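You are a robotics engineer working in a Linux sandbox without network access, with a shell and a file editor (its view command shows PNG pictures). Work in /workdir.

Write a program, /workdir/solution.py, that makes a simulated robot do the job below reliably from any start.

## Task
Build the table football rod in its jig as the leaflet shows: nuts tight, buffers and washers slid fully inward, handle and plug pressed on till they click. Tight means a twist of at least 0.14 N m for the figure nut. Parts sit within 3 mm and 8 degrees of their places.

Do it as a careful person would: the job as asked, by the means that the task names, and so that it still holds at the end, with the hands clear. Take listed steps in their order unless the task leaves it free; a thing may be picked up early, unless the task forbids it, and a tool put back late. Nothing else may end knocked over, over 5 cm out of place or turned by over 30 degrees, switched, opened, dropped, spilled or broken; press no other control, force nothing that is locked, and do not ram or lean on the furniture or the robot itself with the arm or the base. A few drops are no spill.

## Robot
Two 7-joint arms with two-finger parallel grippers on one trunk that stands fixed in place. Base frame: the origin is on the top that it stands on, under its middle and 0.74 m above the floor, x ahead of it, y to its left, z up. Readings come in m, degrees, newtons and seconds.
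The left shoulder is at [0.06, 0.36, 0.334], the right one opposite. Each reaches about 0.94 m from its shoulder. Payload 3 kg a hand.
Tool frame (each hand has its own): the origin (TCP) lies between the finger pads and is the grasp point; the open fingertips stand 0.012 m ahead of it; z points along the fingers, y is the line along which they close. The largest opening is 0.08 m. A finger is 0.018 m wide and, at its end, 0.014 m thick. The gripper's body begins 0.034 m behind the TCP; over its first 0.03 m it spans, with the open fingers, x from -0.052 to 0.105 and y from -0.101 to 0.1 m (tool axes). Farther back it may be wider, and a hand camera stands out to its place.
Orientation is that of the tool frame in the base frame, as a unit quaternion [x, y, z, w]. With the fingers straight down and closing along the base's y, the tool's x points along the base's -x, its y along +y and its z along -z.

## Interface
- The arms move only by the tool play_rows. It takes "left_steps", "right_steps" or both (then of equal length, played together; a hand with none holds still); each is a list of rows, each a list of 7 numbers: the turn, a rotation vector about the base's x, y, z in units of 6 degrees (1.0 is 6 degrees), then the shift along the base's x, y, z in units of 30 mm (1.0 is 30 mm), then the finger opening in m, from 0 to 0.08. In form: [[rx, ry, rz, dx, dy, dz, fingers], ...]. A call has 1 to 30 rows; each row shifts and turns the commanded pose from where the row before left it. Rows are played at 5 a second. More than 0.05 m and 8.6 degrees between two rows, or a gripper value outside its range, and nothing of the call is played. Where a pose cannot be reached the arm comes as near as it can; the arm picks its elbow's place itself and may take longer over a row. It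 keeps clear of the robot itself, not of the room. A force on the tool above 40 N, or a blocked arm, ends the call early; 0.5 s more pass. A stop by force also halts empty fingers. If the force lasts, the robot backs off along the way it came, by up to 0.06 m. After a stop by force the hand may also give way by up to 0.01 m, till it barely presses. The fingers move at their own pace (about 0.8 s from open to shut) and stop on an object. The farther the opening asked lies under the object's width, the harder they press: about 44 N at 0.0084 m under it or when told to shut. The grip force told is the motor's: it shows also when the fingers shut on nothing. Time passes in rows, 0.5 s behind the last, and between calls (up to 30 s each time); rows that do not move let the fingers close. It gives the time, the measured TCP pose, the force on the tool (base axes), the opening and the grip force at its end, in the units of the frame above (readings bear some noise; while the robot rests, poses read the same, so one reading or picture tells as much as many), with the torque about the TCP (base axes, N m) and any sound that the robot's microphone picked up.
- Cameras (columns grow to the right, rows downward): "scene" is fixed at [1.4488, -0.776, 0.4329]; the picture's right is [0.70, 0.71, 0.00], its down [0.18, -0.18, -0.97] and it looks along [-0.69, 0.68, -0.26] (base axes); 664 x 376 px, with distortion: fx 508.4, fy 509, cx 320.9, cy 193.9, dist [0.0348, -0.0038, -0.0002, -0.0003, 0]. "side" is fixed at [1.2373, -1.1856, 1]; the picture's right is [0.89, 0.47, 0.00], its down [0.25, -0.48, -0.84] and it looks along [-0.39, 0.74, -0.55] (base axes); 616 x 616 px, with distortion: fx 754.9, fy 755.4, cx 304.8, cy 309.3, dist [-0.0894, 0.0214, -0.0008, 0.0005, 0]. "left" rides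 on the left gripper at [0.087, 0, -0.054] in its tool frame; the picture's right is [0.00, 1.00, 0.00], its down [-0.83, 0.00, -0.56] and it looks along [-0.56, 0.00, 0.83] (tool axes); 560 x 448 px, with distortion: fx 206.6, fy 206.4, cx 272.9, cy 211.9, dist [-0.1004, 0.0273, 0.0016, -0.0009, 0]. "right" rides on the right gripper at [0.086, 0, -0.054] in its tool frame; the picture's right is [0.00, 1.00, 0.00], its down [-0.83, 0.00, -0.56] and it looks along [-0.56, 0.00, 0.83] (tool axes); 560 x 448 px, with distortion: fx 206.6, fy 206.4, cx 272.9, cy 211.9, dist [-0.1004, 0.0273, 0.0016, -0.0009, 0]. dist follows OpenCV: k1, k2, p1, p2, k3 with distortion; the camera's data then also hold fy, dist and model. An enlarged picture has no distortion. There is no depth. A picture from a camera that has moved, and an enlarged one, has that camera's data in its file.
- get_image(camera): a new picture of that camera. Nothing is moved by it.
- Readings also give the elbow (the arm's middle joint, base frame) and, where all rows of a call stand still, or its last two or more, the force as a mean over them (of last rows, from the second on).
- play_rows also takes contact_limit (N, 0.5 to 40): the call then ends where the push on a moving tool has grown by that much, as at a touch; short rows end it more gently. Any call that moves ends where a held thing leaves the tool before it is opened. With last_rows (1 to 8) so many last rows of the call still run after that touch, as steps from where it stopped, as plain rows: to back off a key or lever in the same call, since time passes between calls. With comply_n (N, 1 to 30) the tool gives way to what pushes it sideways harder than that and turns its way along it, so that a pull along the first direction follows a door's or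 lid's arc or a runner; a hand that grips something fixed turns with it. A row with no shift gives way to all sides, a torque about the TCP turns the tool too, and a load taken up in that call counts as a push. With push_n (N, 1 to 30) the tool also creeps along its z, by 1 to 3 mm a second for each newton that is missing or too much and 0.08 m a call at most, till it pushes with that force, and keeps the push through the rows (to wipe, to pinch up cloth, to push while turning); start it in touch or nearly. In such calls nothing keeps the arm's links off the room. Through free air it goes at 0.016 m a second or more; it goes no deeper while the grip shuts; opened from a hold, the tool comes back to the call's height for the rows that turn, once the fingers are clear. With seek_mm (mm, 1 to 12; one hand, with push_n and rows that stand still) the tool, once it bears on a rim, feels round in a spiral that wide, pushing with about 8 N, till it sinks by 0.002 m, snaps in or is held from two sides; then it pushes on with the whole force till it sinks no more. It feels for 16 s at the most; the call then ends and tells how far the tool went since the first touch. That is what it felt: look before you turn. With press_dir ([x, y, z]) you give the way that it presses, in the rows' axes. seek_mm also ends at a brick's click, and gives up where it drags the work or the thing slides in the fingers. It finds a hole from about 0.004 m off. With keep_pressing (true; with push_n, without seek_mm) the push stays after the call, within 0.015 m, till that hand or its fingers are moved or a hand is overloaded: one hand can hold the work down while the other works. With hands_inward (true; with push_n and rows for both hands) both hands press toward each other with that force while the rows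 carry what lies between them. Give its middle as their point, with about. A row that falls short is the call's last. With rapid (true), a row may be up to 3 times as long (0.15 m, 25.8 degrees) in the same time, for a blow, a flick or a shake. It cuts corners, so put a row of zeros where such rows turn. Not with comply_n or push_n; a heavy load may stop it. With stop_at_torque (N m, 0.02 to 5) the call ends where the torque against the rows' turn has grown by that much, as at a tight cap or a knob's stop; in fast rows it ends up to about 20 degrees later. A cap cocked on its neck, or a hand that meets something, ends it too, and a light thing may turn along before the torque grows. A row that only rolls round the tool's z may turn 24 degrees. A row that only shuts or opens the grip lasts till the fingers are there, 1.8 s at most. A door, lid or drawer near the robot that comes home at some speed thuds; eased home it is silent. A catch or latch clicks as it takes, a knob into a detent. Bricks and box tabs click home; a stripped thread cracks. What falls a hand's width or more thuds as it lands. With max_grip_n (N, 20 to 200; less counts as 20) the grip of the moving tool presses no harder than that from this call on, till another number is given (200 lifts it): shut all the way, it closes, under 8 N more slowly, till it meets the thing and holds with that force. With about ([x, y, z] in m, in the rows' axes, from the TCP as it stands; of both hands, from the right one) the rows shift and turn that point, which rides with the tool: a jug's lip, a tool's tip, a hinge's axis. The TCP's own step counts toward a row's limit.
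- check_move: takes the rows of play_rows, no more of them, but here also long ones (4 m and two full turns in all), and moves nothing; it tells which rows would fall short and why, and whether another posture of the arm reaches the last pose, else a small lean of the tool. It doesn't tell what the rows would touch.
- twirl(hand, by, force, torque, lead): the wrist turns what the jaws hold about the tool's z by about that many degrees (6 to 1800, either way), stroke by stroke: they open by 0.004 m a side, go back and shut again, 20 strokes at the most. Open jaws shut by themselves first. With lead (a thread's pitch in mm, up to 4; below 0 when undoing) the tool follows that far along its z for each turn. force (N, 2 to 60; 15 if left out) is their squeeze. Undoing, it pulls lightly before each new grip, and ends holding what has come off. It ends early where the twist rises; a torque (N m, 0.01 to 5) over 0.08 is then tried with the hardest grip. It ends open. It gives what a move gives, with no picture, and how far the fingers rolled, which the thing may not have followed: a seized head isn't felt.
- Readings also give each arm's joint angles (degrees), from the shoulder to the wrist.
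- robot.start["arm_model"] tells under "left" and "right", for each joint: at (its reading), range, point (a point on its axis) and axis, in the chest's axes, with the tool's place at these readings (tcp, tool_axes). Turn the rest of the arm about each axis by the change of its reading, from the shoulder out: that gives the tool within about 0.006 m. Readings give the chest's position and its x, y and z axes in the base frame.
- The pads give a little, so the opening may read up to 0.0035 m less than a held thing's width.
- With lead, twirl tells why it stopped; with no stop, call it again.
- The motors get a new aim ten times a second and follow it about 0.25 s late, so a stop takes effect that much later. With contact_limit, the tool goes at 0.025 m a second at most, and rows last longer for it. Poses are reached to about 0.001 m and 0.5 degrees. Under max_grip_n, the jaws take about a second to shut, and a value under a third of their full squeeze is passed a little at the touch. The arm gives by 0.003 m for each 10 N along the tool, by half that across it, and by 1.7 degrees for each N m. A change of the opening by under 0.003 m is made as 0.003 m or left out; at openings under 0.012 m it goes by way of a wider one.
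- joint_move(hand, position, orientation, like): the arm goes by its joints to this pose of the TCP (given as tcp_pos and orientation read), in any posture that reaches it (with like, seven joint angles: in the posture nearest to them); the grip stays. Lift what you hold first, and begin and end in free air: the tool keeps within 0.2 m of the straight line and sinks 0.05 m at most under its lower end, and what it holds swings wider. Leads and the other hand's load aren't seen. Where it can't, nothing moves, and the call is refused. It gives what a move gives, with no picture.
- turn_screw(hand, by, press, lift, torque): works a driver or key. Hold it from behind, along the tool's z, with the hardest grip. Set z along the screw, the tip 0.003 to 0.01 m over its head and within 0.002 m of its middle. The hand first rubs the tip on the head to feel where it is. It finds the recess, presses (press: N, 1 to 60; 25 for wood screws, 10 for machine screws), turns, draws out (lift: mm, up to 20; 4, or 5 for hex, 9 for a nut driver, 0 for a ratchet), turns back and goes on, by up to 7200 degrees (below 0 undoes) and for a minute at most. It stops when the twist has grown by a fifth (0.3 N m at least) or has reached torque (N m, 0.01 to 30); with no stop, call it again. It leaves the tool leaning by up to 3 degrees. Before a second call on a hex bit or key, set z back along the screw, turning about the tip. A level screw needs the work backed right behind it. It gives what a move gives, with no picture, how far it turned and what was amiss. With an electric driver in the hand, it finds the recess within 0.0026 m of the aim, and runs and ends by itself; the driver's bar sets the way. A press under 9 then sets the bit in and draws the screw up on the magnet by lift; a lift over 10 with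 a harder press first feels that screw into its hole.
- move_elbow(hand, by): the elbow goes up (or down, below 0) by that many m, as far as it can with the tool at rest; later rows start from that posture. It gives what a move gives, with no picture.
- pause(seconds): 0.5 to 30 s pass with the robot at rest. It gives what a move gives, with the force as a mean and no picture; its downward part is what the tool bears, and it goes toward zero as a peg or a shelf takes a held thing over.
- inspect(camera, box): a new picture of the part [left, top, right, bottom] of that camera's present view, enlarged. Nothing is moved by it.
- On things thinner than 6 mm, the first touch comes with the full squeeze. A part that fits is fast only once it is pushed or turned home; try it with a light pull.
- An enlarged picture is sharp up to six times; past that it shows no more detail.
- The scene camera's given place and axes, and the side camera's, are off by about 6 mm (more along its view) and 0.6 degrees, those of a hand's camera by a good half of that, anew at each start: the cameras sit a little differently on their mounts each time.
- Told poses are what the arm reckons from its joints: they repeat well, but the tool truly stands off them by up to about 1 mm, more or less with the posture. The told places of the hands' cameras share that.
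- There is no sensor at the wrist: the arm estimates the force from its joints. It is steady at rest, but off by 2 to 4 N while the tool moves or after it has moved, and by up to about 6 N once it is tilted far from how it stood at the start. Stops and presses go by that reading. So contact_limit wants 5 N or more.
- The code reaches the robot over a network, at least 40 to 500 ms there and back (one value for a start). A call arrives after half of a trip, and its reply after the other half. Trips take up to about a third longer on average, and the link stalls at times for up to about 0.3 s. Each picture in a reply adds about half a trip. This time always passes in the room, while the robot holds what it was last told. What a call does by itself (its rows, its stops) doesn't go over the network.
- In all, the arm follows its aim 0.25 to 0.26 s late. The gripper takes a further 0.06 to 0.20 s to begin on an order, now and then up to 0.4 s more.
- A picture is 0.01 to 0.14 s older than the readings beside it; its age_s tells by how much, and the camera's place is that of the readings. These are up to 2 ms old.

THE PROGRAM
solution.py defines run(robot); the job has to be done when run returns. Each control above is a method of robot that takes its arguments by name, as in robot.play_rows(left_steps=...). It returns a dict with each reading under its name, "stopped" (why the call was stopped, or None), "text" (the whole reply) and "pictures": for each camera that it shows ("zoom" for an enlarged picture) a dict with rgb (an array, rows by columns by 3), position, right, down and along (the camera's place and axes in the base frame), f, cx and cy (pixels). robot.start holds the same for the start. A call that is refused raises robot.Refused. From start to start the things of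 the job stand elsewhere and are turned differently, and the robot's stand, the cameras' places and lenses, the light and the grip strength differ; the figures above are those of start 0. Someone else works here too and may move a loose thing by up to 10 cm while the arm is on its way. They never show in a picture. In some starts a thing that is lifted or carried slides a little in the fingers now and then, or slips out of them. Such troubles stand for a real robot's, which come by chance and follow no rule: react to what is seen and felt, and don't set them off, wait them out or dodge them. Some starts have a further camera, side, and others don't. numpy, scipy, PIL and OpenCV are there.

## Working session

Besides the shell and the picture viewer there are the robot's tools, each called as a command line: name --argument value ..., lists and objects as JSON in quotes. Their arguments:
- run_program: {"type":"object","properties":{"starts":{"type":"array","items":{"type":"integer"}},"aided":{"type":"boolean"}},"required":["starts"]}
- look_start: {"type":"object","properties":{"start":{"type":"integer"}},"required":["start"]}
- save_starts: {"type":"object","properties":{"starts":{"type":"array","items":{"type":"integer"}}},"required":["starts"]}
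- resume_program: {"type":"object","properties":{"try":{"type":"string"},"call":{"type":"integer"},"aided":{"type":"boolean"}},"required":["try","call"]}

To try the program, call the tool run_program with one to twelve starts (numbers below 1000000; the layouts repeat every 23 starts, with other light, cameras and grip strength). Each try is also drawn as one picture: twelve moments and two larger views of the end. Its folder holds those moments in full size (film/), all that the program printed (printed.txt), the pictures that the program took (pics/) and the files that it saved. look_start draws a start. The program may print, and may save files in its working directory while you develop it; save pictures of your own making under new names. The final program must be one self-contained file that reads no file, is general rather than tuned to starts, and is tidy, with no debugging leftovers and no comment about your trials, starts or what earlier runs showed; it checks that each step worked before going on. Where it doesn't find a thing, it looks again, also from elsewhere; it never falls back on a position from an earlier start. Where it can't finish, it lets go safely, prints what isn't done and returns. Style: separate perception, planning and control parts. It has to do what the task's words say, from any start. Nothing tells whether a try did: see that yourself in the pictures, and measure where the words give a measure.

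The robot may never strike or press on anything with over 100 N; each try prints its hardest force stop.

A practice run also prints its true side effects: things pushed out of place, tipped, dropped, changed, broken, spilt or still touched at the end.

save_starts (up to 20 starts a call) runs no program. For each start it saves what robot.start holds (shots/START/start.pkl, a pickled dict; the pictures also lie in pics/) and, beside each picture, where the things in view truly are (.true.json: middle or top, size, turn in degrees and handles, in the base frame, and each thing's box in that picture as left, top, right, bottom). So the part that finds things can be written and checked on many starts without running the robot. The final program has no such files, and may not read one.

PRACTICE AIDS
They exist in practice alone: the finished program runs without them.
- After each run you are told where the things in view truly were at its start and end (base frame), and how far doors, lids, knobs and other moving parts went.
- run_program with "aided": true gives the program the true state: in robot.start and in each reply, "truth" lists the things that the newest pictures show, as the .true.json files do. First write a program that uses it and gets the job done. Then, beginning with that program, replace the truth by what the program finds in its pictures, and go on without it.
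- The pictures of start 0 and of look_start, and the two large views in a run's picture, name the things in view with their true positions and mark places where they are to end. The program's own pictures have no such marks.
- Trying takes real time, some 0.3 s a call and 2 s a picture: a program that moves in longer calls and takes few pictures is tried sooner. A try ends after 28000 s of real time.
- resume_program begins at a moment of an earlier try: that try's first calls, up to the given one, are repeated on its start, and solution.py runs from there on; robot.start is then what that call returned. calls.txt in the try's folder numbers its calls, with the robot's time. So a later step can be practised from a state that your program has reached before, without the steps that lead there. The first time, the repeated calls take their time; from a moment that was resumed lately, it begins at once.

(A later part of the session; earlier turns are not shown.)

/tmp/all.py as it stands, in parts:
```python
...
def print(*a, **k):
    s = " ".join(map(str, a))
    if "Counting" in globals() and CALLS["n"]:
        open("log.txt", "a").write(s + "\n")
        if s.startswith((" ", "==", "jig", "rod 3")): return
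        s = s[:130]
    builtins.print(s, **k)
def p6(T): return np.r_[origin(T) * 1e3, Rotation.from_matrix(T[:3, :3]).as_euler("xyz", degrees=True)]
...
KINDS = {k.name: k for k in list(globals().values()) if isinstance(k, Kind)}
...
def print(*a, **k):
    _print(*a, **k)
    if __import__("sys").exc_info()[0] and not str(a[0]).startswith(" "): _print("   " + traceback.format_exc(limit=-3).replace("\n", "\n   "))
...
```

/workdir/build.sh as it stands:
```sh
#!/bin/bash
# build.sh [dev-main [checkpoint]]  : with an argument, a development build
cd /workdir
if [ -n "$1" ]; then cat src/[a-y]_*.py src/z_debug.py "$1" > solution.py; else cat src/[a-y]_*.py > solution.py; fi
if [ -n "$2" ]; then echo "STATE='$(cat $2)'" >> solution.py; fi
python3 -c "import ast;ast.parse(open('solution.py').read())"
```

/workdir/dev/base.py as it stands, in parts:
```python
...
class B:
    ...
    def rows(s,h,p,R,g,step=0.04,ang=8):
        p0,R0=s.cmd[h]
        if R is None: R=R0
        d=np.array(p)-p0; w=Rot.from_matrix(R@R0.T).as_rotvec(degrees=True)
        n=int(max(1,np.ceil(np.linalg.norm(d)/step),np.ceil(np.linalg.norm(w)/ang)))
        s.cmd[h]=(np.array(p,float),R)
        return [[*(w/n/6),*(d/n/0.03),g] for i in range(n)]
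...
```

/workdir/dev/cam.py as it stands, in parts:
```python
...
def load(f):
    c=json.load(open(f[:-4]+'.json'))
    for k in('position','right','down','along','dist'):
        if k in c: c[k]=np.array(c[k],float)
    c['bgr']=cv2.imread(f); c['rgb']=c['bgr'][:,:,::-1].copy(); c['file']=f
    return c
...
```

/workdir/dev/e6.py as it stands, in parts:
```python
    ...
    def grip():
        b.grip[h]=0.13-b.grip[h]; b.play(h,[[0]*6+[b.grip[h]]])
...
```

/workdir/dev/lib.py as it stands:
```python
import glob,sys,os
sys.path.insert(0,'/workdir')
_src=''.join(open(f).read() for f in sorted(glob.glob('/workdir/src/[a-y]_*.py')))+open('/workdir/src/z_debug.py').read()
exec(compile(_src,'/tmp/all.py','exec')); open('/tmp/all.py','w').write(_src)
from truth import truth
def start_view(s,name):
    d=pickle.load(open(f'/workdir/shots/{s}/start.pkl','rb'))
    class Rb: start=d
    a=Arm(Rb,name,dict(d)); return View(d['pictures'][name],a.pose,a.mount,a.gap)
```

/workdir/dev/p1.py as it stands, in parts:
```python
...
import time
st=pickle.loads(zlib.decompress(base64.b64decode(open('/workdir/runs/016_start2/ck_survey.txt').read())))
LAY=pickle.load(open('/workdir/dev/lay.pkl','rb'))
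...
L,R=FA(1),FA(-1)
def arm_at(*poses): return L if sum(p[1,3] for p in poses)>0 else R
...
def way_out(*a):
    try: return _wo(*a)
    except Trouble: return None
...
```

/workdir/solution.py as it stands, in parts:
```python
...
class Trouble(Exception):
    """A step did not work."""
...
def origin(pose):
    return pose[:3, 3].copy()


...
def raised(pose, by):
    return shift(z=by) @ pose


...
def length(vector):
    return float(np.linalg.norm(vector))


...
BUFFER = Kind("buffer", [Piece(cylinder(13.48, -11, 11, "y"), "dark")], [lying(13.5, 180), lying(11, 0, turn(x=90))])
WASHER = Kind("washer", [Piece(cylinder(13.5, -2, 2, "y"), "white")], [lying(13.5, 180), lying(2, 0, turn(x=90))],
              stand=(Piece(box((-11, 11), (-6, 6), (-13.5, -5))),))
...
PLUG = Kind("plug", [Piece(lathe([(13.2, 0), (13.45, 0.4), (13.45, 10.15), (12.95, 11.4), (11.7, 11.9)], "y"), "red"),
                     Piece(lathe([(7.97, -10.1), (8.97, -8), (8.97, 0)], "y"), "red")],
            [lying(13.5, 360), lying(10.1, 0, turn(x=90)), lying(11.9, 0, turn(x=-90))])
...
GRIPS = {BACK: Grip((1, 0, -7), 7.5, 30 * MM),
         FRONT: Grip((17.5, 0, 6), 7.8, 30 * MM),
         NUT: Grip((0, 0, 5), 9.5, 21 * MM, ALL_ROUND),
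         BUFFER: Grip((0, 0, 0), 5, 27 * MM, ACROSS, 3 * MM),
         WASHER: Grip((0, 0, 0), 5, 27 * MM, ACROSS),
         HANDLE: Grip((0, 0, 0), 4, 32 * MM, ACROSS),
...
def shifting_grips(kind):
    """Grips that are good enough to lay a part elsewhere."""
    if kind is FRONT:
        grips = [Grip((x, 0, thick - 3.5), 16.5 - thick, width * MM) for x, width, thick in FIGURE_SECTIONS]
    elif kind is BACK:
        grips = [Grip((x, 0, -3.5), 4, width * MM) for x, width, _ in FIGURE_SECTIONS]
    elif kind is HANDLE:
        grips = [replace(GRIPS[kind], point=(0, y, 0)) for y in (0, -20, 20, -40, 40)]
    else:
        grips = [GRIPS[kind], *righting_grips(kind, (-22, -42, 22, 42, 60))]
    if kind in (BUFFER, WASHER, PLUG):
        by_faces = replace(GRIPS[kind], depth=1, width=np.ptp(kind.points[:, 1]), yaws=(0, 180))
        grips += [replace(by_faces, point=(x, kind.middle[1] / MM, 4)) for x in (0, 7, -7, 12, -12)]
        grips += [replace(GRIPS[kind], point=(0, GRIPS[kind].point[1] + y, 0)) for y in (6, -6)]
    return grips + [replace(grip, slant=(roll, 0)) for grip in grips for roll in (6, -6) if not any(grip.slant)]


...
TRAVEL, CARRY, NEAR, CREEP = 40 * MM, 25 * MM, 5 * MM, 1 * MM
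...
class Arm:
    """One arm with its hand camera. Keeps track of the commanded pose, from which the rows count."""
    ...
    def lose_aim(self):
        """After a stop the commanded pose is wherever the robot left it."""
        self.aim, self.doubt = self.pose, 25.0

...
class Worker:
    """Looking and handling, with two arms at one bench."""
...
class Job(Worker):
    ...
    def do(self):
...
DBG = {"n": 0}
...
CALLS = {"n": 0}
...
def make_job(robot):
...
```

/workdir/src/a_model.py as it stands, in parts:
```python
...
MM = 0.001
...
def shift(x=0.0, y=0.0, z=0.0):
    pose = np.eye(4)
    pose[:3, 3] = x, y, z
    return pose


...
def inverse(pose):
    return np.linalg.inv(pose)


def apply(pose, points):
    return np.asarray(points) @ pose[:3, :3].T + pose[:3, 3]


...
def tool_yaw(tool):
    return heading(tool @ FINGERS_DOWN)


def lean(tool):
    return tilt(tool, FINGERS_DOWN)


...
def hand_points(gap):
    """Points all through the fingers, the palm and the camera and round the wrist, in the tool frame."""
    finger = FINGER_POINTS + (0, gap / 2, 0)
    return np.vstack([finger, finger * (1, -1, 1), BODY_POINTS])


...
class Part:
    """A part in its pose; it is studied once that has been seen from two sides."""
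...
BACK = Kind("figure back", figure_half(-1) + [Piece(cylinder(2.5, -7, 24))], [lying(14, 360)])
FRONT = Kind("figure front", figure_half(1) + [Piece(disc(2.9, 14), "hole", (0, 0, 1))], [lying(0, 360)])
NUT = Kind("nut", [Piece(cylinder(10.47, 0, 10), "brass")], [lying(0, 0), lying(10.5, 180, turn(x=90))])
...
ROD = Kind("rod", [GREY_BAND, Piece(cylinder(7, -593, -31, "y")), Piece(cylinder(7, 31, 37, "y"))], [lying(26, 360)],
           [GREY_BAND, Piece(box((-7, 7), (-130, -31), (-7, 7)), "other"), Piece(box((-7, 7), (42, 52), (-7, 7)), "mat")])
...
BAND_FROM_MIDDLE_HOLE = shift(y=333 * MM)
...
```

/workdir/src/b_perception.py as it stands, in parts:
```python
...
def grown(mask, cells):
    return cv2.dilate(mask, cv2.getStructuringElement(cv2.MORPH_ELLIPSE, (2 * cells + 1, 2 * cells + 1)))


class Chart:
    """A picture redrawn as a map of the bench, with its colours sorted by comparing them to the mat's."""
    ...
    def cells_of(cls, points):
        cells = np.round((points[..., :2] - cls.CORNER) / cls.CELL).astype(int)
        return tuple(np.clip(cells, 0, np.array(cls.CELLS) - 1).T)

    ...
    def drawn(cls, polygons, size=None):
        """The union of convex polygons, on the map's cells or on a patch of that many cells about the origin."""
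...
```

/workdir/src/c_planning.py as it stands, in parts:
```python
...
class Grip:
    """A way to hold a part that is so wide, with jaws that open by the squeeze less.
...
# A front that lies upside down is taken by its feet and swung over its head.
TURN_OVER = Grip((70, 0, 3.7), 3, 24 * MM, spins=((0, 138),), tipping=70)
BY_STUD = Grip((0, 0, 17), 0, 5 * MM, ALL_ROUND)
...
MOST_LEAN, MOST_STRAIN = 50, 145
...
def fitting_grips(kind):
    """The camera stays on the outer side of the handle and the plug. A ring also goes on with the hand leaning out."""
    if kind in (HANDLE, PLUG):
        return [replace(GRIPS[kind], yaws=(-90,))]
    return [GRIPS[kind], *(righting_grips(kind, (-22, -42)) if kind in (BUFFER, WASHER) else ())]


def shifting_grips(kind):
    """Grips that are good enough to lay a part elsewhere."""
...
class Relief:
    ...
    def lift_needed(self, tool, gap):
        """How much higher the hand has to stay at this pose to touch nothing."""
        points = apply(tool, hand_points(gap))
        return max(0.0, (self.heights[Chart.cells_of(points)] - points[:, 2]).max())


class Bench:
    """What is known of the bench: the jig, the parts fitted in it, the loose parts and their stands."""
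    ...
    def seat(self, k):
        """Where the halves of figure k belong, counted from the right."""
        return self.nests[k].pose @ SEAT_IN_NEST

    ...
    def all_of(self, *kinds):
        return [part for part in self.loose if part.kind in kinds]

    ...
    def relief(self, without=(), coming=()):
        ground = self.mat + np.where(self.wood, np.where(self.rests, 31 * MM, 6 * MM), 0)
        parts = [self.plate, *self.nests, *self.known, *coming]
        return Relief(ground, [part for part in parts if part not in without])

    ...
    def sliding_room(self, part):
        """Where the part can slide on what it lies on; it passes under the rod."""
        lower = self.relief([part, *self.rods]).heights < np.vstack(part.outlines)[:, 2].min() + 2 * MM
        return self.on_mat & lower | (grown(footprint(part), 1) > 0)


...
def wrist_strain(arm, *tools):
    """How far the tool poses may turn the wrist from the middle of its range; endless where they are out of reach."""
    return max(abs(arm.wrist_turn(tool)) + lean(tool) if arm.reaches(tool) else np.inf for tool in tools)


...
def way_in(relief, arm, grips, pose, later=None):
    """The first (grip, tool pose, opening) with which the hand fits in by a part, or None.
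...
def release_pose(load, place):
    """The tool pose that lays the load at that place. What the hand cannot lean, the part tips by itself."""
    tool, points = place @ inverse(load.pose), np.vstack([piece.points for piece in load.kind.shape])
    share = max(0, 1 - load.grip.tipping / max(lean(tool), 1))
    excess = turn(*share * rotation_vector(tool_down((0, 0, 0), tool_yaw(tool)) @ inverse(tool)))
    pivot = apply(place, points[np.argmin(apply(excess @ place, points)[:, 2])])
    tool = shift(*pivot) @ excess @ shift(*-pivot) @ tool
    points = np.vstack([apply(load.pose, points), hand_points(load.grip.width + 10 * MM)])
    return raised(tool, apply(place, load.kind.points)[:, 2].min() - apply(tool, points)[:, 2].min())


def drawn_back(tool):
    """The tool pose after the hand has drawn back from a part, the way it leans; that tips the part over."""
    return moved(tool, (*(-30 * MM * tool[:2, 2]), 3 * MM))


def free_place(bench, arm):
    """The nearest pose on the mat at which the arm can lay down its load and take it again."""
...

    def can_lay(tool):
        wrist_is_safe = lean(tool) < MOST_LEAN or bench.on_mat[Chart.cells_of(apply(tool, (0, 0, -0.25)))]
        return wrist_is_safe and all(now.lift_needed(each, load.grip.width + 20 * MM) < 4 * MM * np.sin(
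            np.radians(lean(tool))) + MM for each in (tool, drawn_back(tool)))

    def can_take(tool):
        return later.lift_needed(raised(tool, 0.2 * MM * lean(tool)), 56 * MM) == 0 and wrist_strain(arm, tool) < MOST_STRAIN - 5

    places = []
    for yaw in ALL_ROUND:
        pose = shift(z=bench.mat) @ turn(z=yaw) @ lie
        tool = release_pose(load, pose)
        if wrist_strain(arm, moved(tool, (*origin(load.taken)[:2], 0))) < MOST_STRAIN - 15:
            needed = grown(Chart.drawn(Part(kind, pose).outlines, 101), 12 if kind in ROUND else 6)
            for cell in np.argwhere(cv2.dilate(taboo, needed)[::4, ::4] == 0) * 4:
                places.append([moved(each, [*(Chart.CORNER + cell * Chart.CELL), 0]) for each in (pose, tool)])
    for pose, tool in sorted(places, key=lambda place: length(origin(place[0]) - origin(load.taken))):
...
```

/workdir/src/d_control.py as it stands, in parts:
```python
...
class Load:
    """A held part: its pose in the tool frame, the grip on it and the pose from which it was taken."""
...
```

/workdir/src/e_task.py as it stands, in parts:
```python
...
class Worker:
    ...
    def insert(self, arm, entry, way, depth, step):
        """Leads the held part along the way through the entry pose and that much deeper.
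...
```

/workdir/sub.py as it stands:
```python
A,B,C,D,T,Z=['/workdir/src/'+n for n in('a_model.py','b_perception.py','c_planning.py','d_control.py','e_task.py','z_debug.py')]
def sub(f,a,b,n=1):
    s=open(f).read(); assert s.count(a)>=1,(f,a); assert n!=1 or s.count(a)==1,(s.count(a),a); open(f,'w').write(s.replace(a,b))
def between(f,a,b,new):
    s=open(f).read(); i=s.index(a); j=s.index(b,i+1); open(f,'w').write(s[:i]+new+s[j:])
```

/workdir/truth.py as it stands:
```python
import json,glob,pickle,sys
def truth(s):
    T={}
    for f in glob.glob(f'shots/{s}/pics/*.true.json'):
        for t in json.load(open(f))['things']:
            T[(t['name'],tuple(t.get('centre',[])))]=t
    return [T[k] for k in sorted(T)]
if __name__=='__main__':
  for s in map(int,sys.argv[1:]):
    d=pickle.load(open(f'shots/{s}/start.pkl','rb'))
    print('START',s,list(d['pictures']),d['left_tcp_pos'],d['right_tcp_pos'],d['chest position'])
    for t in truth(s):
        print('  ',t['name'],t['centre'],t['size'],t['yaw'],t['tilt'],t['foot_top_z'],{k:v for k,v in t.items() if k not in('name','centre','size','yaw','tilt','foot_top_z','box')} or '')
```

```bash
cd /workdir && cat > /tmp/e3.py <<'E'
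import sys; sys.path.insert(0,'/workdir')
from sub import *
between(C,'    def can_lay(tool):','    places = []','''    def can_lay(tool):
        wrist_over_mat = bench.on_mat[Chart.cells_of(apply(tool, (0, 0, -0.25)))]
        lift = max(now.lift_needed(each, load.grip.width + 16 * MM) for each in (tool, drawn_back(tool)))
        return lift < MM and (lean(tool) < MOST_LEAN or wrist_over_mat)

    def can_take(tool):
        return later.lift_needed(tool, 56 * MM) == 0 and wrist_strain(arm, tool) < MOST_STRAIN - 5

''')
sub(C,'hand_points(load.grip.width + 10 * MM)','hand_points(load.grip.width + 16 * MM)')
sub(C,'Grip((70, 0, 3.7), 3, 24 * MM','Grip((68, 0, 3.7), 8, 24 * MM')
E
python3 /tmp/e3.py
cat > dev/p2.py <<'E'
exec(open('/workdir/dev/p1.py').read().split('ims=[]')[0])
def P(x,y,z,r,p,h):
    T=shift(x*MM,y*MM,z*MM); T[:3,:3]=Rotation.from_euler('xyz',[r,p,h],degrees=True).as_matrix(); return T
cases=[(BACK,2,0,P(533,-52,34,90,10,11)),(BACK,2,0,P(523,-40,35,123,13,1)),(BACK,2,0,P(492,-62,35,119,0,5)),(BACK,2,0,P(480,-44,36,0,0,19)),(BACK,2,0,P(490,-69,36,90,0,-6)),
(BACK,0,0,P(462,-155,59,-2,-13,0)),(BACK,0,0,P(455,-155,55,0,0,0)),(BACK,0,0,P(455,-110,36,-90,0,0)),(BACK,1,0,P(455,-110,36,-90,0,0)),(FRONT,3,0,P(463,-137,61,1,5,-2)),(FRONT,3,0,P(455,-155,55,0,0,0)),(FRONT,3,1,P(595,146,23,180,0,127))]
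cases+=[(FRONT,3,1,P(595,-150,23,180,0,h)) for h in range(0,360,60)]+[(FRONT,3,1,P(500,-80,35,180,0,0)),(FRONT,3,1,P(470,70,36,90,0,10)),(FRONT,3,1,P(470,30,21,0,0,0)),(FRONT,3,1,P(470,70,21,0,0,80)),(FRONT,3,1,P(456,70,62,0,10,20))]
cases+=[(NUT,3,3,P(x,y,21,0,0,0)) for x,y in((456,70),(456,26),(470,26),(500,20),(500,-5),(420,20),(490,-35))]+[(NUT,3,3,P(470,-5,69,0,0,0))]
for kind,nb,nf,T in cases:
    b=Bench(st['jig']); b.on_mat,b.wood=st['on_mat'],st['wood']
    b.loose=[Part(KINDS[n],p) for n,p in st['loose'] if n not in('figure front','figure back')]+[Part(FRONT,U) for U in LAY[0][:2-min(nf,2)+(kind is BACK)]]
    b.rests|=grown(Chart.drawn(b.all_of(ROD)[0].outlines),12)>0
    b.loose+=[Part(BACK,P(602,y,23,0,0,0)) for y in (-85,-155)[:max(0,2-nb)]]
    b.fitted=[Part(BACK,b.seat(k)) for k in range(nb)]+[Part(FRONT,b.seat(k)) for k in range(nf)]
    if nb==3: b.loose=[p for p in b.loose if p.kind is not ROD]; b.fitted.append(Part(ROD,b.seat(1)@BAND_FROM_MIDDLE_HOLE))
    p=Part(kind,T); b.loose.append(p); out=[]; t0=time.time(); seat=b.seat(nb if kind is BACK else nf%3)
    for _ in range(3):
        w=way_in(b.relief([p]),arm_at(p.pose,seat),fitting_grips(kind),p.pose,seat if kind is not NUT else None); direct=bool(w)
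        arm=arm_at(p.pose); w=w or way_in(b.relief([p]),arm,shifting_grips(kind),p.pose)
        if not w: out.append('NO GRIP'); break
        g,tool,o=w
        try: wo=way_out(b,p,tool,g.width)
        except Trouble: out.append('CAUGHT'); break
        out.append(f"{'fit' if direct else 'shift'} x{g.point[0]:.0f} {g.spins[0]} {g.slant} lean{lean(tool):.0f} out{(wo[:2]*1e3).round()}")
        if direct: break
        b.loose.remove(p); arm.load=Load(kind,inverse(tool)@p.pose,g,p.pose); q=free_place(b,arm)
        if q is None: out.append('NO PLACE'); break
        r=release_pose(arm.load,q); out.append(f"->{p6(q)[[0,1,3,5]].round()} lean{lean(r):.0f} yaw{tool_yaw(r):.0f} air{(apply(r@arm.load.pose,kind.points)[:,2].min()-b.mat)*1e3:.0f}"); p=Part(kind,q); b.loose.append(p)
    builtins.print(kind.name[-5:],p6(T).round().astype(int),f'{time.time()-t0:.0f}s',' '.join('; '.join(out).split()))
E
cd dev && python3 p2.py
```

```text
 back [533 -52  34  90  10  11] 0s shift x18 (-90, 0) (0, 0) lean10 out[0. 0.]; ->[584. -48. 0. 0.] lean30 yaw0 air-0; fit x1 (0, 0) (0, 0) lean0 out[0. 0.]
 back [523 -40  35 123  13   1] 0s shift x47 (-90, 0) (0, 0) lean35 out[0. 0.]; ->[584. -40. 0. 0.] lean30 yaw0 air-0; fit x1 (0, 0) (0, 0) lean0 out[0. 0.]
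 back [492 -62  35 119   0   5] 0s shift x70 (-90, 0) (0, 0) lean29 out[0. 0.]; ->[584. -64. 0. 0.] lean30 yaw0 air0; fit x1 (0, 0) (0, 0) lean0 out[0. 0.]
 back [480 -44  36   0   0  19] 0s shift x0 (0, 0) (0, 0) lean0 out[0. 0.]; ->[576. -48. 0. 90.] lean0 yaw135 air-0; fit x1 (0, 0) (0, 0) lean0 out[0. 0.]
 back [490 -69  36  90   0  -6] 0s shift x18 (-90, 0) (0, 0) lean0 out[0. 0.]; ->[584. -72. 0. 0.] lean30 yaw0 air0; fit x1 (0, 0) (0, 0) lean0 out[0. 0.]
 back [ 462 -155   59   -2  -13    0] 0s fit x1 (0, 0) (0, 0) lean13 out[0. 0.]
 back [ 455 -155   55    0    0    0] 0s fit x1 (0, 0) (0, 0) lean0 out[0. 0.]
 back [ 455 -110   36  -90    0    0] 0s shift x47 (90, 0) (0, 0) lean0 out[0. 0.]; ->[576. -8. 0. 45.] lean30 yaw45 air1; fit x1 (0, 0) (0, 0) lean0 out[0. 0.]
 back [ 455 -110   36  -90    0    0] 0s shift x47 (90, 0) (0, 0) lean0 out[0. 0.]; ->[ 584. -152. 0. 0.] lean30 yaw-0 air1; fit x1 (0, 0) (0, 0) lean0 out[0. 0.]
front [ 463 -137   61    1    5   -2] 0s fit x18 (0, 0) (0, 0) lean5 out[0. 0.]
front [ 455 -155   55    0    0    0] 0s shift x1 (0, 0) (0, 0) lean0 out[0. 0.]; ->[ 512. -240. 0. -45.] lean0 yaw-45 air8; fit x18 (0, 0) (0, 0) lean0 out[0. 0.]
front [595 146  23 180   0 127] 0s shift x1 (180, 0) (0, 0) lean0 out[0. 0.]; ->[584. 176. 180. 0.] lean0 yaw180 air-0; shift x68 (0, 138) (0, 0) lean42 out[0. 0.]; ->[584. 176. 0. 90.] lean70 yaw-90 air-0; fit x18 (0, 0) (0, 0) lean0 out[0. 0.]
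front [ 595 -150   23  180    0    0] 0s shift x1 (180, 0) (0, 0) lean0 out[0. 0.]; ->[ 584. -160. 180. 45.] lean0 yaw45 air-0; shift x68 (0, 138) (0, 0) lean42 out[0. 0.]; ->[ 600. -152. 0. -135.] lean70 yaw45 air-0; fit x18 (0, 0) (0, 0) lean0 out[0. 0.]
front [ 595 -150   23  180    0   60] 0s shift x68 (0, 138) (0, 0) lean42 out[0. 0.]; ->[ 600. -152. 0. -135.] lean70 yaw45 air0; fit x18 (0, 0) (0, 0) lean0 out[0. 0.]
front [ 595 -150   23 -180    0  120] 0s shift x1 (180, 0) (0, 0) lean0 out[0. 0.]; ->[ 592. -152. 180. 90.] lean0 yaw90 air-0; shift x68 (0, 138) (0, 0) lean42 out[0. 0.]; ->[ 600. -152. 0. -135.] lean70 yaw45 air0; fit x18 (0, 0) (0, 0) lean0 out[0. 0.]
front [ 595 -150   23  180    0  180] 0s shift x1 (180, 0) (0, 0) lean0 out[0. 0.]; ->[ 584. -176. 180. 0.] lean0 yaw180 air-0; shift x68 (0, 138) (0, 0) lean42 out[0. 0.]; ->[ 600. -152. 0. -135.] lean70 yaw45 air0; fit x18 (0, 0) (0, 0) lean0 out[0. 0.]
front [ 595 -150   23  180    0 -120] 0s shift x1 (180, 0) (0, 0) lean0 out[0. 0.]; ->[ 584. -176. 180. 0.] lean0 yaw180 air-0; shift x68 (0, 138) (0, 0) lean42 out[0. 0.]; ->[ 600. -152. 0. -135.] lean70 yaw45 air0; fit x18 (0, 0) (0, 0) lean0 out[0. 0.]
front [ 595 -150   23  180    0  -60] 0s shift x1 (180, 0) (0, 0) lean0 out[0. 0.]; ->[ 584. -176. 180. 0.] lean0 yaw180 air-0; shift x68 (0, 138) (0, 0) lean42 out[0. 0.]; ->[ 600. -152. 0. -135.] lean70 yaw45 air0; fit x18 (0, 0) (0, 0) lean0 out[0. 0.]
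front [500 -80  35 180   0   0] 0s shift x68 (0, 138) (0, 0) lean42 out[10. 0.]; ->[576. -80. 0. -90.] lean70 yaw90 air-0; fit x18 (0, 0) (0, 0) lean0 out[0. 0.]
front [470  70  36  90   0  10] 0s shift x18 (-90, 0) (0, 0) lean0 out[ 38. -14.]; ->[576. 24. 0. -45.] lean30 yaw-45 air5; fit x18 (0, 0) (0, 0) lean0 out[0. 0.]
front [470  30  21   0   0   0] 0s NO GRIP
front [470  70  21   0   0  80] 0s CAUGHT
front [456  70  62   0  10  20] 0s fit x18 (0, 0) (0, 0) lean10 out[0. 0.]
nut [456  70  21   0   0   0] 0s CAUGHT
nut [456  26  21   0   0   0] 0s CAUGHT
nut [470  26  21   0   0   0] 0s NO GRIP
nut [500  20  21   0   0   0] 0s NO GRIP
nut [500  -5  21   0   0   0] 0s fit x0 (0, 0) (0, 0) lean0 out[0. 0.]
nut [420  20  21   0   0   0] 0s NO GRIP
nut [490 -35  21   0   0   0] 0s NO GRIP
nut [470  -5  69   0   0   0] 0s fit x0 (0, 0) (0, 0) lean0 out[0. 0.]
```

```bash
cd /workdir/dev && python3 p1.py | cut -c1-230 | sed 's/  */ /g'
```

```text
[0.39 0.15 0.01] [0.66 0.4 0.01]
min gaps [np.float32(16.0), np.float32(0.0)] 25.5752
0 0.4s move g1.0 s0 z13 [450. 344. 157.]->[416. 376. 90.]; move g1.0 s0 z13 [616. 183. 115.]->[616. 184. 45.]; |; L14; L14; L14
1 0.1s |; L14; L14; CAUGHT2; L14
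2 0.6s move g1.0 s0 z13 [514. 305. -82.]->[520. 304. 0.]; |; L14; L14; move g1.0 s0 z20 [389. 312. -79.]->[368. 344. -45.]; L14
3 0.3s move g1.0 s0 z13 [ 460. 252. -157.]->[536. 264. 0.]; |; L14; L14; L14
4 0.6s CAUGHT; CAUGHT; |; L14; CAUGHT; NOFIT1; CAUGHT; NOFIT2
5 0.2s move g1.0 s0 z13 [522. 296. 105.]->[520. 296. 0.]; |; R14; L14; L14
6 0.2s move g1.0 s0 z13 [462. 246. 64.]->[520. 264. 0.]; |; L14; L14; L14
7 0.2s move g1.0 s0 z13 [451. 357. 94.]->[416. 376. 90.]; |; L14; L14; L14
8 0.2s move g17.5 s0 z13 [443. 218. 14.]->[520. 272. 0.]; |; L14; L14; L14
9 0.2s move g1.0 s0 z13 [513. 297. 142.]->[520. 296. 0.]; |; L14; L14; L14
10 0.2s move g1.0 s0 z13 [ 467. 257. -149.]->[520. 264. 0.]; |; L14; L14; L14
11 0.4s move g70.0 s0 z13 [395. 310. -75.]->[400. 408. 0.]; move g1.0 s0 z13 [579. 226. 173.]->[576. 224. 0.]; |; L14; L14; L14
12 0.4s move g1.0 s0 z13 [445. 316. 103.]->[416. 376. 90.]; move g1.0 s0 z13 [510. 305. 70.]->[520. 320. 0.]; |; L14; L14; L14
13 0.3s move g1.0 s0 z13 [ 443. 366. -127.]->[440. 400. 45.]; move g1.0 s0 z13 [613. 204. -83.]->[616. 208. 45.]; |; L14; L14; L14
14 0.3s move g1.0 s0 z13 [ 501. 241. -173.]->[544. 280. 45.]; |; L14; L14; CAUGHT2; L14
15 0.4s move g1.0 s0 z13 [432. 246. -17.]->[536. 240. 0.]; move g1.0 s0 z13 [496. 333. 125.]->[512. 360. 45.]; |; L14; L14; L14
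16 0.2s move g1.0 s0 z13 [ 475. 288. -123.]->[512. 360. 45.]; |; L14; L14; L14
17 0.2s move g1.0 s0 z13 [524. 385. -91.]->[528. 408. 0.]; |; L14; L14; L14
18 0.4s move g1.0 s0 z13 [460. 271. 158.]->[520. 296. 0.]; move g1.0 s0 z13 [452. 383. 13.]->[440. 400. 45.]; |; L14; L14; L14
19 0.5s move g-14.0 s0 z17 [407. 251. 100.]->[408. 376. 90.]; move g1.0 s0 z13 [491. 305. -27.]->[520. 264. 0.]; |; L14; L14; L14
20 0.2s CAUGHT; |; L14; L14; CAUGHT; NOFIT2
21 0.2s move g1.0 s0 z13 [469. 256. 54.]->[520. 272. 0.]; |; L14; L14; L14
22 0.4s move g1.0 s0 z13 [ 440. 352. -117.]->[440. 400. 45.]; move g1.0 s0 z13 [501. 265. 87.]->[520. 264. 0.]; |; L14; L14; L14
```

```bash
cd /workdir && mkdir -p /tmp/old/dev && cp dev/p1.py dev/lib.py /tmp/old/dev/ && sed -i "s#/workdir/src/#/workdir/bak/src_046/#g" /tmp/old/dev/lib.py && cd /tmp/old/dev && python3 p1.py | grep -E "^(1|2|4|11|14|19|20) " | cut -c1-230 | sed 's/  */ /g'; python3 - <<'E'
import pickle
L=pickle.load(open('/workdir/dev/lay.pkl','rb')); print([T[2,3] for T in L[1]])
E
```

```text
1 0.1s |; L14; L14; out[ 7. 39.]; L14
2 0.4s move g1 s0 z13 [514. 305. -82.]->[520. 304. 0.]; |; L14; L14; move g1 s0 z20 [389. 312. -79.]->[368. 344. -45.]; L14
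4 0.5s out[15. 0.]; move g1 s0 z13 [402. 226. -7.]->[440. 400. 45.]; out[5. 0.]; move g1 s0 z13 [ 445. 323. -163.]->[512. 360. 45.]; |; L14; L14; L14
11 0.3s move g70 s0 z13 [395. 310. -75.]->[400. 408. 0.]; move g1 s0 z13 [579. 226. 173.]->[576. 224. 0.]; |; L14; L14; L14
14 0.3s move g1 s0 z13 [ 501. 241. -173.]->[544. 280. 45.]; |; L14; L14; out[-38. 14.]; L14
19 0.4s move g-14 s0 z17 [407. 251. 100.]->[416. 376. 90.]; move g1 s0 z13 [491. 305. -27.]->[520. 264. 0.]; |; L14; L14; L14
20 0.3s out[15. 0.]; move g1 s0 z13 [434. 309. 156.]->[440. 400. 45.]; |; L14; L14; L14
[np.float64(0.009), np.float64(0.009), np.float64(0.009)]
```

```bash
cd /workdir/dev && cat > /tmp/d.py <<'E'
exec(open('/workdir/dev/p1.py').read().split('ims=[]')[0])
b=Bench(st['jig']); b.on_mat,b.wood=st['on_mat'],st['wood']; print(b.mat, b.on_mat.dtype)
p=Part(FRONT,LAY[1][0]); print(np.vstack(p.outlines)[:,2].min())
E
cp /tmp/d.py d_.py; python3 d_.py; rm d_.py
```

```text
0.009214467429891321 bool
0.0014999999999999979
```

```bash
cd /workdir && cat > /tmp/e4.py <<'E'
import sys; sys.path.insert(0,'/workdir')
from sub import *
sub(C,'''np.vstack(part.outlines)[:, 2].min() + 2 * MM''','''apply(part.pose, part.kind.points)[:, 2].min() + 2 * MM''')
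sub(C,'''place @ inverse(load.pose), np.vstack([piece.points for piece in load.kind.shape])''','''place @ inverse(load.pose), load.kind.points''')
sub(C,'''    points = np.vstack([apply(load.pose, points), hand_points(load.grip.width + 16 * MM)])
    return raised(tool, apply(place, load.kind.points)[:, 2].min() - apply(tool, points)[:, 2].min())''',
'''    carried = np.vstack([apply(load.pose, points), hand_points(load.grip.width + 16 * MM)])
    return raised(tool, apply(place, points)[:, 2].min() - apply(tool, carried)[:, 2].min())''')
sub(C,'''    if kind in (BUFFER, WASHER, PLUG):
        by_faces''','''    if kind is NUT:
        grips += [replace(GRIPS[kind], point=(0, 0, 7.5), yaws=range(0, 360, 15))]
    if kind in (BUFFER, WASHER, PLUG):
        by_faces''')
E
python3 /tmp/e4.py; cd dev; python3 p1.py | grep -E "^(1|2|4|11|14|19|20) |CAUGHT|NOFIT" | cut -c1-230 | sed 's/  */ /g'; python3 p2.py | tail -13
cat > /workdir/dev/inject3.py <<'E'
def run(robot):
    global play
    job = make_job(robot)
    rng = np.random.default_rng(int(abs(origin(job.left.mount)[0]) * 1e7) + CALLS["n"])
    _fetch, _play, _feel = Worker.fetch, play, Arm.feel; done = set()
    def fetch(self, kind, seat, arm=None, keyed=True):
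        DBG["drop"] = None
        arm = _fetch(self, kind, seat, arm, keyed)
        key = len(self.bench.fitted)
        if key not in done and rng.uniform() < P.get(kind, 0):
            done.add(key); n = length((origin(seat) - origin(arm.aim))[:2]) / CARRY
            DBG["drop"] = int(rng.integers(int(3 + LATE * n), int(n + 8)))
        return arm
    def feel(self, *a):
        DBG["drop"] = None; return _feel(self, *a)
    def play(rows, **k):
        arm = next(iter(rows)); n = DBG.get("drop")
        if n is None or not arm.load: return _play(rows, **k)
        if n >= len(rows[arm]): DBG["drop"] -= len(rows[arm]); return _play(rows, **k)
        DBG["drop"] = None; R = [list(r) for r in rows[arm][:n + 3]]; o = arm.load.grip.width + 8 * MM
        for r in R[n:]: r[6] = o
        _play({arm: R + [[0] * 6 + [o]] * 4}); arm.lose_aim(); arm.opening = o
        raise Trouble(f"DROP at {(origin(arm.pose) * 1e3).round()}")
    Worker.fetch, Arm.feel = fetch, feel
    job.do()
E
cd /workdir && ./build.sh dev/inject3.py && echo 'P, LATE = {BACK: .5, FRONT: .7, NUT: .8}, .35; DBG["to"] = "tightening nut 2"' >> solution.py
```

```text
1 0.1s |; L14; L14; out[ 7. 39.]; L14
2 0.6s move g1.0 s0 z13 [514. 305. -82.]->[520. 304. 0.]; |; L14; L14; move g1.0 s0 z20 [389. 312. -79.]->[368. 344. -45.]; L14
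4 0.5s out[15. 0.]; move g1.0 s0 z13 [402. 226. -7.]->[440. 400. 45.]; out[5. 0.]; move g1.0 s0 z13 [ 445. 323. -163.]->[512. 360. 45.]; |; L14; L14; L14
11 0.4s move g70.0 s0 z13 [395. 310. -75.]->[400. 408. 0.]; move g1.0 s0 z13 [579. 226. 173.]->[576. 224. 0.]; |; L14; L14; L14
14 0.4s move g1.0 s0 z13 [ 501. 241. -173.]->[544. 280. 45.]; |; L14; L14; out[-38. 14.]; L14
19 0.4s move g-14.0 s0 z17 [407. 251. 100.]->[416. 376. 90.]; move g1.0 s0 z13 [491. 305. -27.]->[520. 264. 0.]; |; L14; L14; L14
20 0.3s out[15. 0.]; move g1.0 s0 z13 [434. 309. 156.]->[416. 376. 90.]; |; L14; L14; L14
front [500 -80  35 180   0   0] 0s shift x68 (0, 138) (0, 0) lean42 out[10. 0.]; ->[576. -80. 0. -90.] lean70 yaw90 air-0; fit x18 (0, 0) (0, 0) lean0 out[0. 0.]
front [470  70  36  90   0  10] 0s shift x18 (-90, 0) (0, 0) lean0 out[ 38. -14.]; ->[592. 24. 0. -45.] lean30 yaw-45 air0; fit x18 (0, 0) (0, 0) lean0 out[0. 0.]
front [470  30  21   0   0   0] 0s NO GRIP
front [470  70  21   0   0  80] 0s CAUGHT
front [456  70  62   0  10  20] 0s fit x18 (0, 0) (0, 0) lean10 out[0. 0.]
nut [456  70  21   0   0   0] 0s CAUGHT
nut [456  26  21   0   0   0] 0s CAUGHT
nut [470  26  21   0   0   0] 0s NO GRIP
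nut [500  20  21   0   0   0] 0s NO GRIP
nut [500  -5  21   0   0   0] 0s fit x0 (0, 0) (0, 0) lean0 out[0. 0.]
nut [420  20  21   0   0   0] 0s NO GRIP
nut [490 -35  21   0   0   0] 0s NO GRIP
nut [470  -5  69   0   0   0] 0s fit x0 (0, 0) (0, 0) lean0 out[0. 0.]
```

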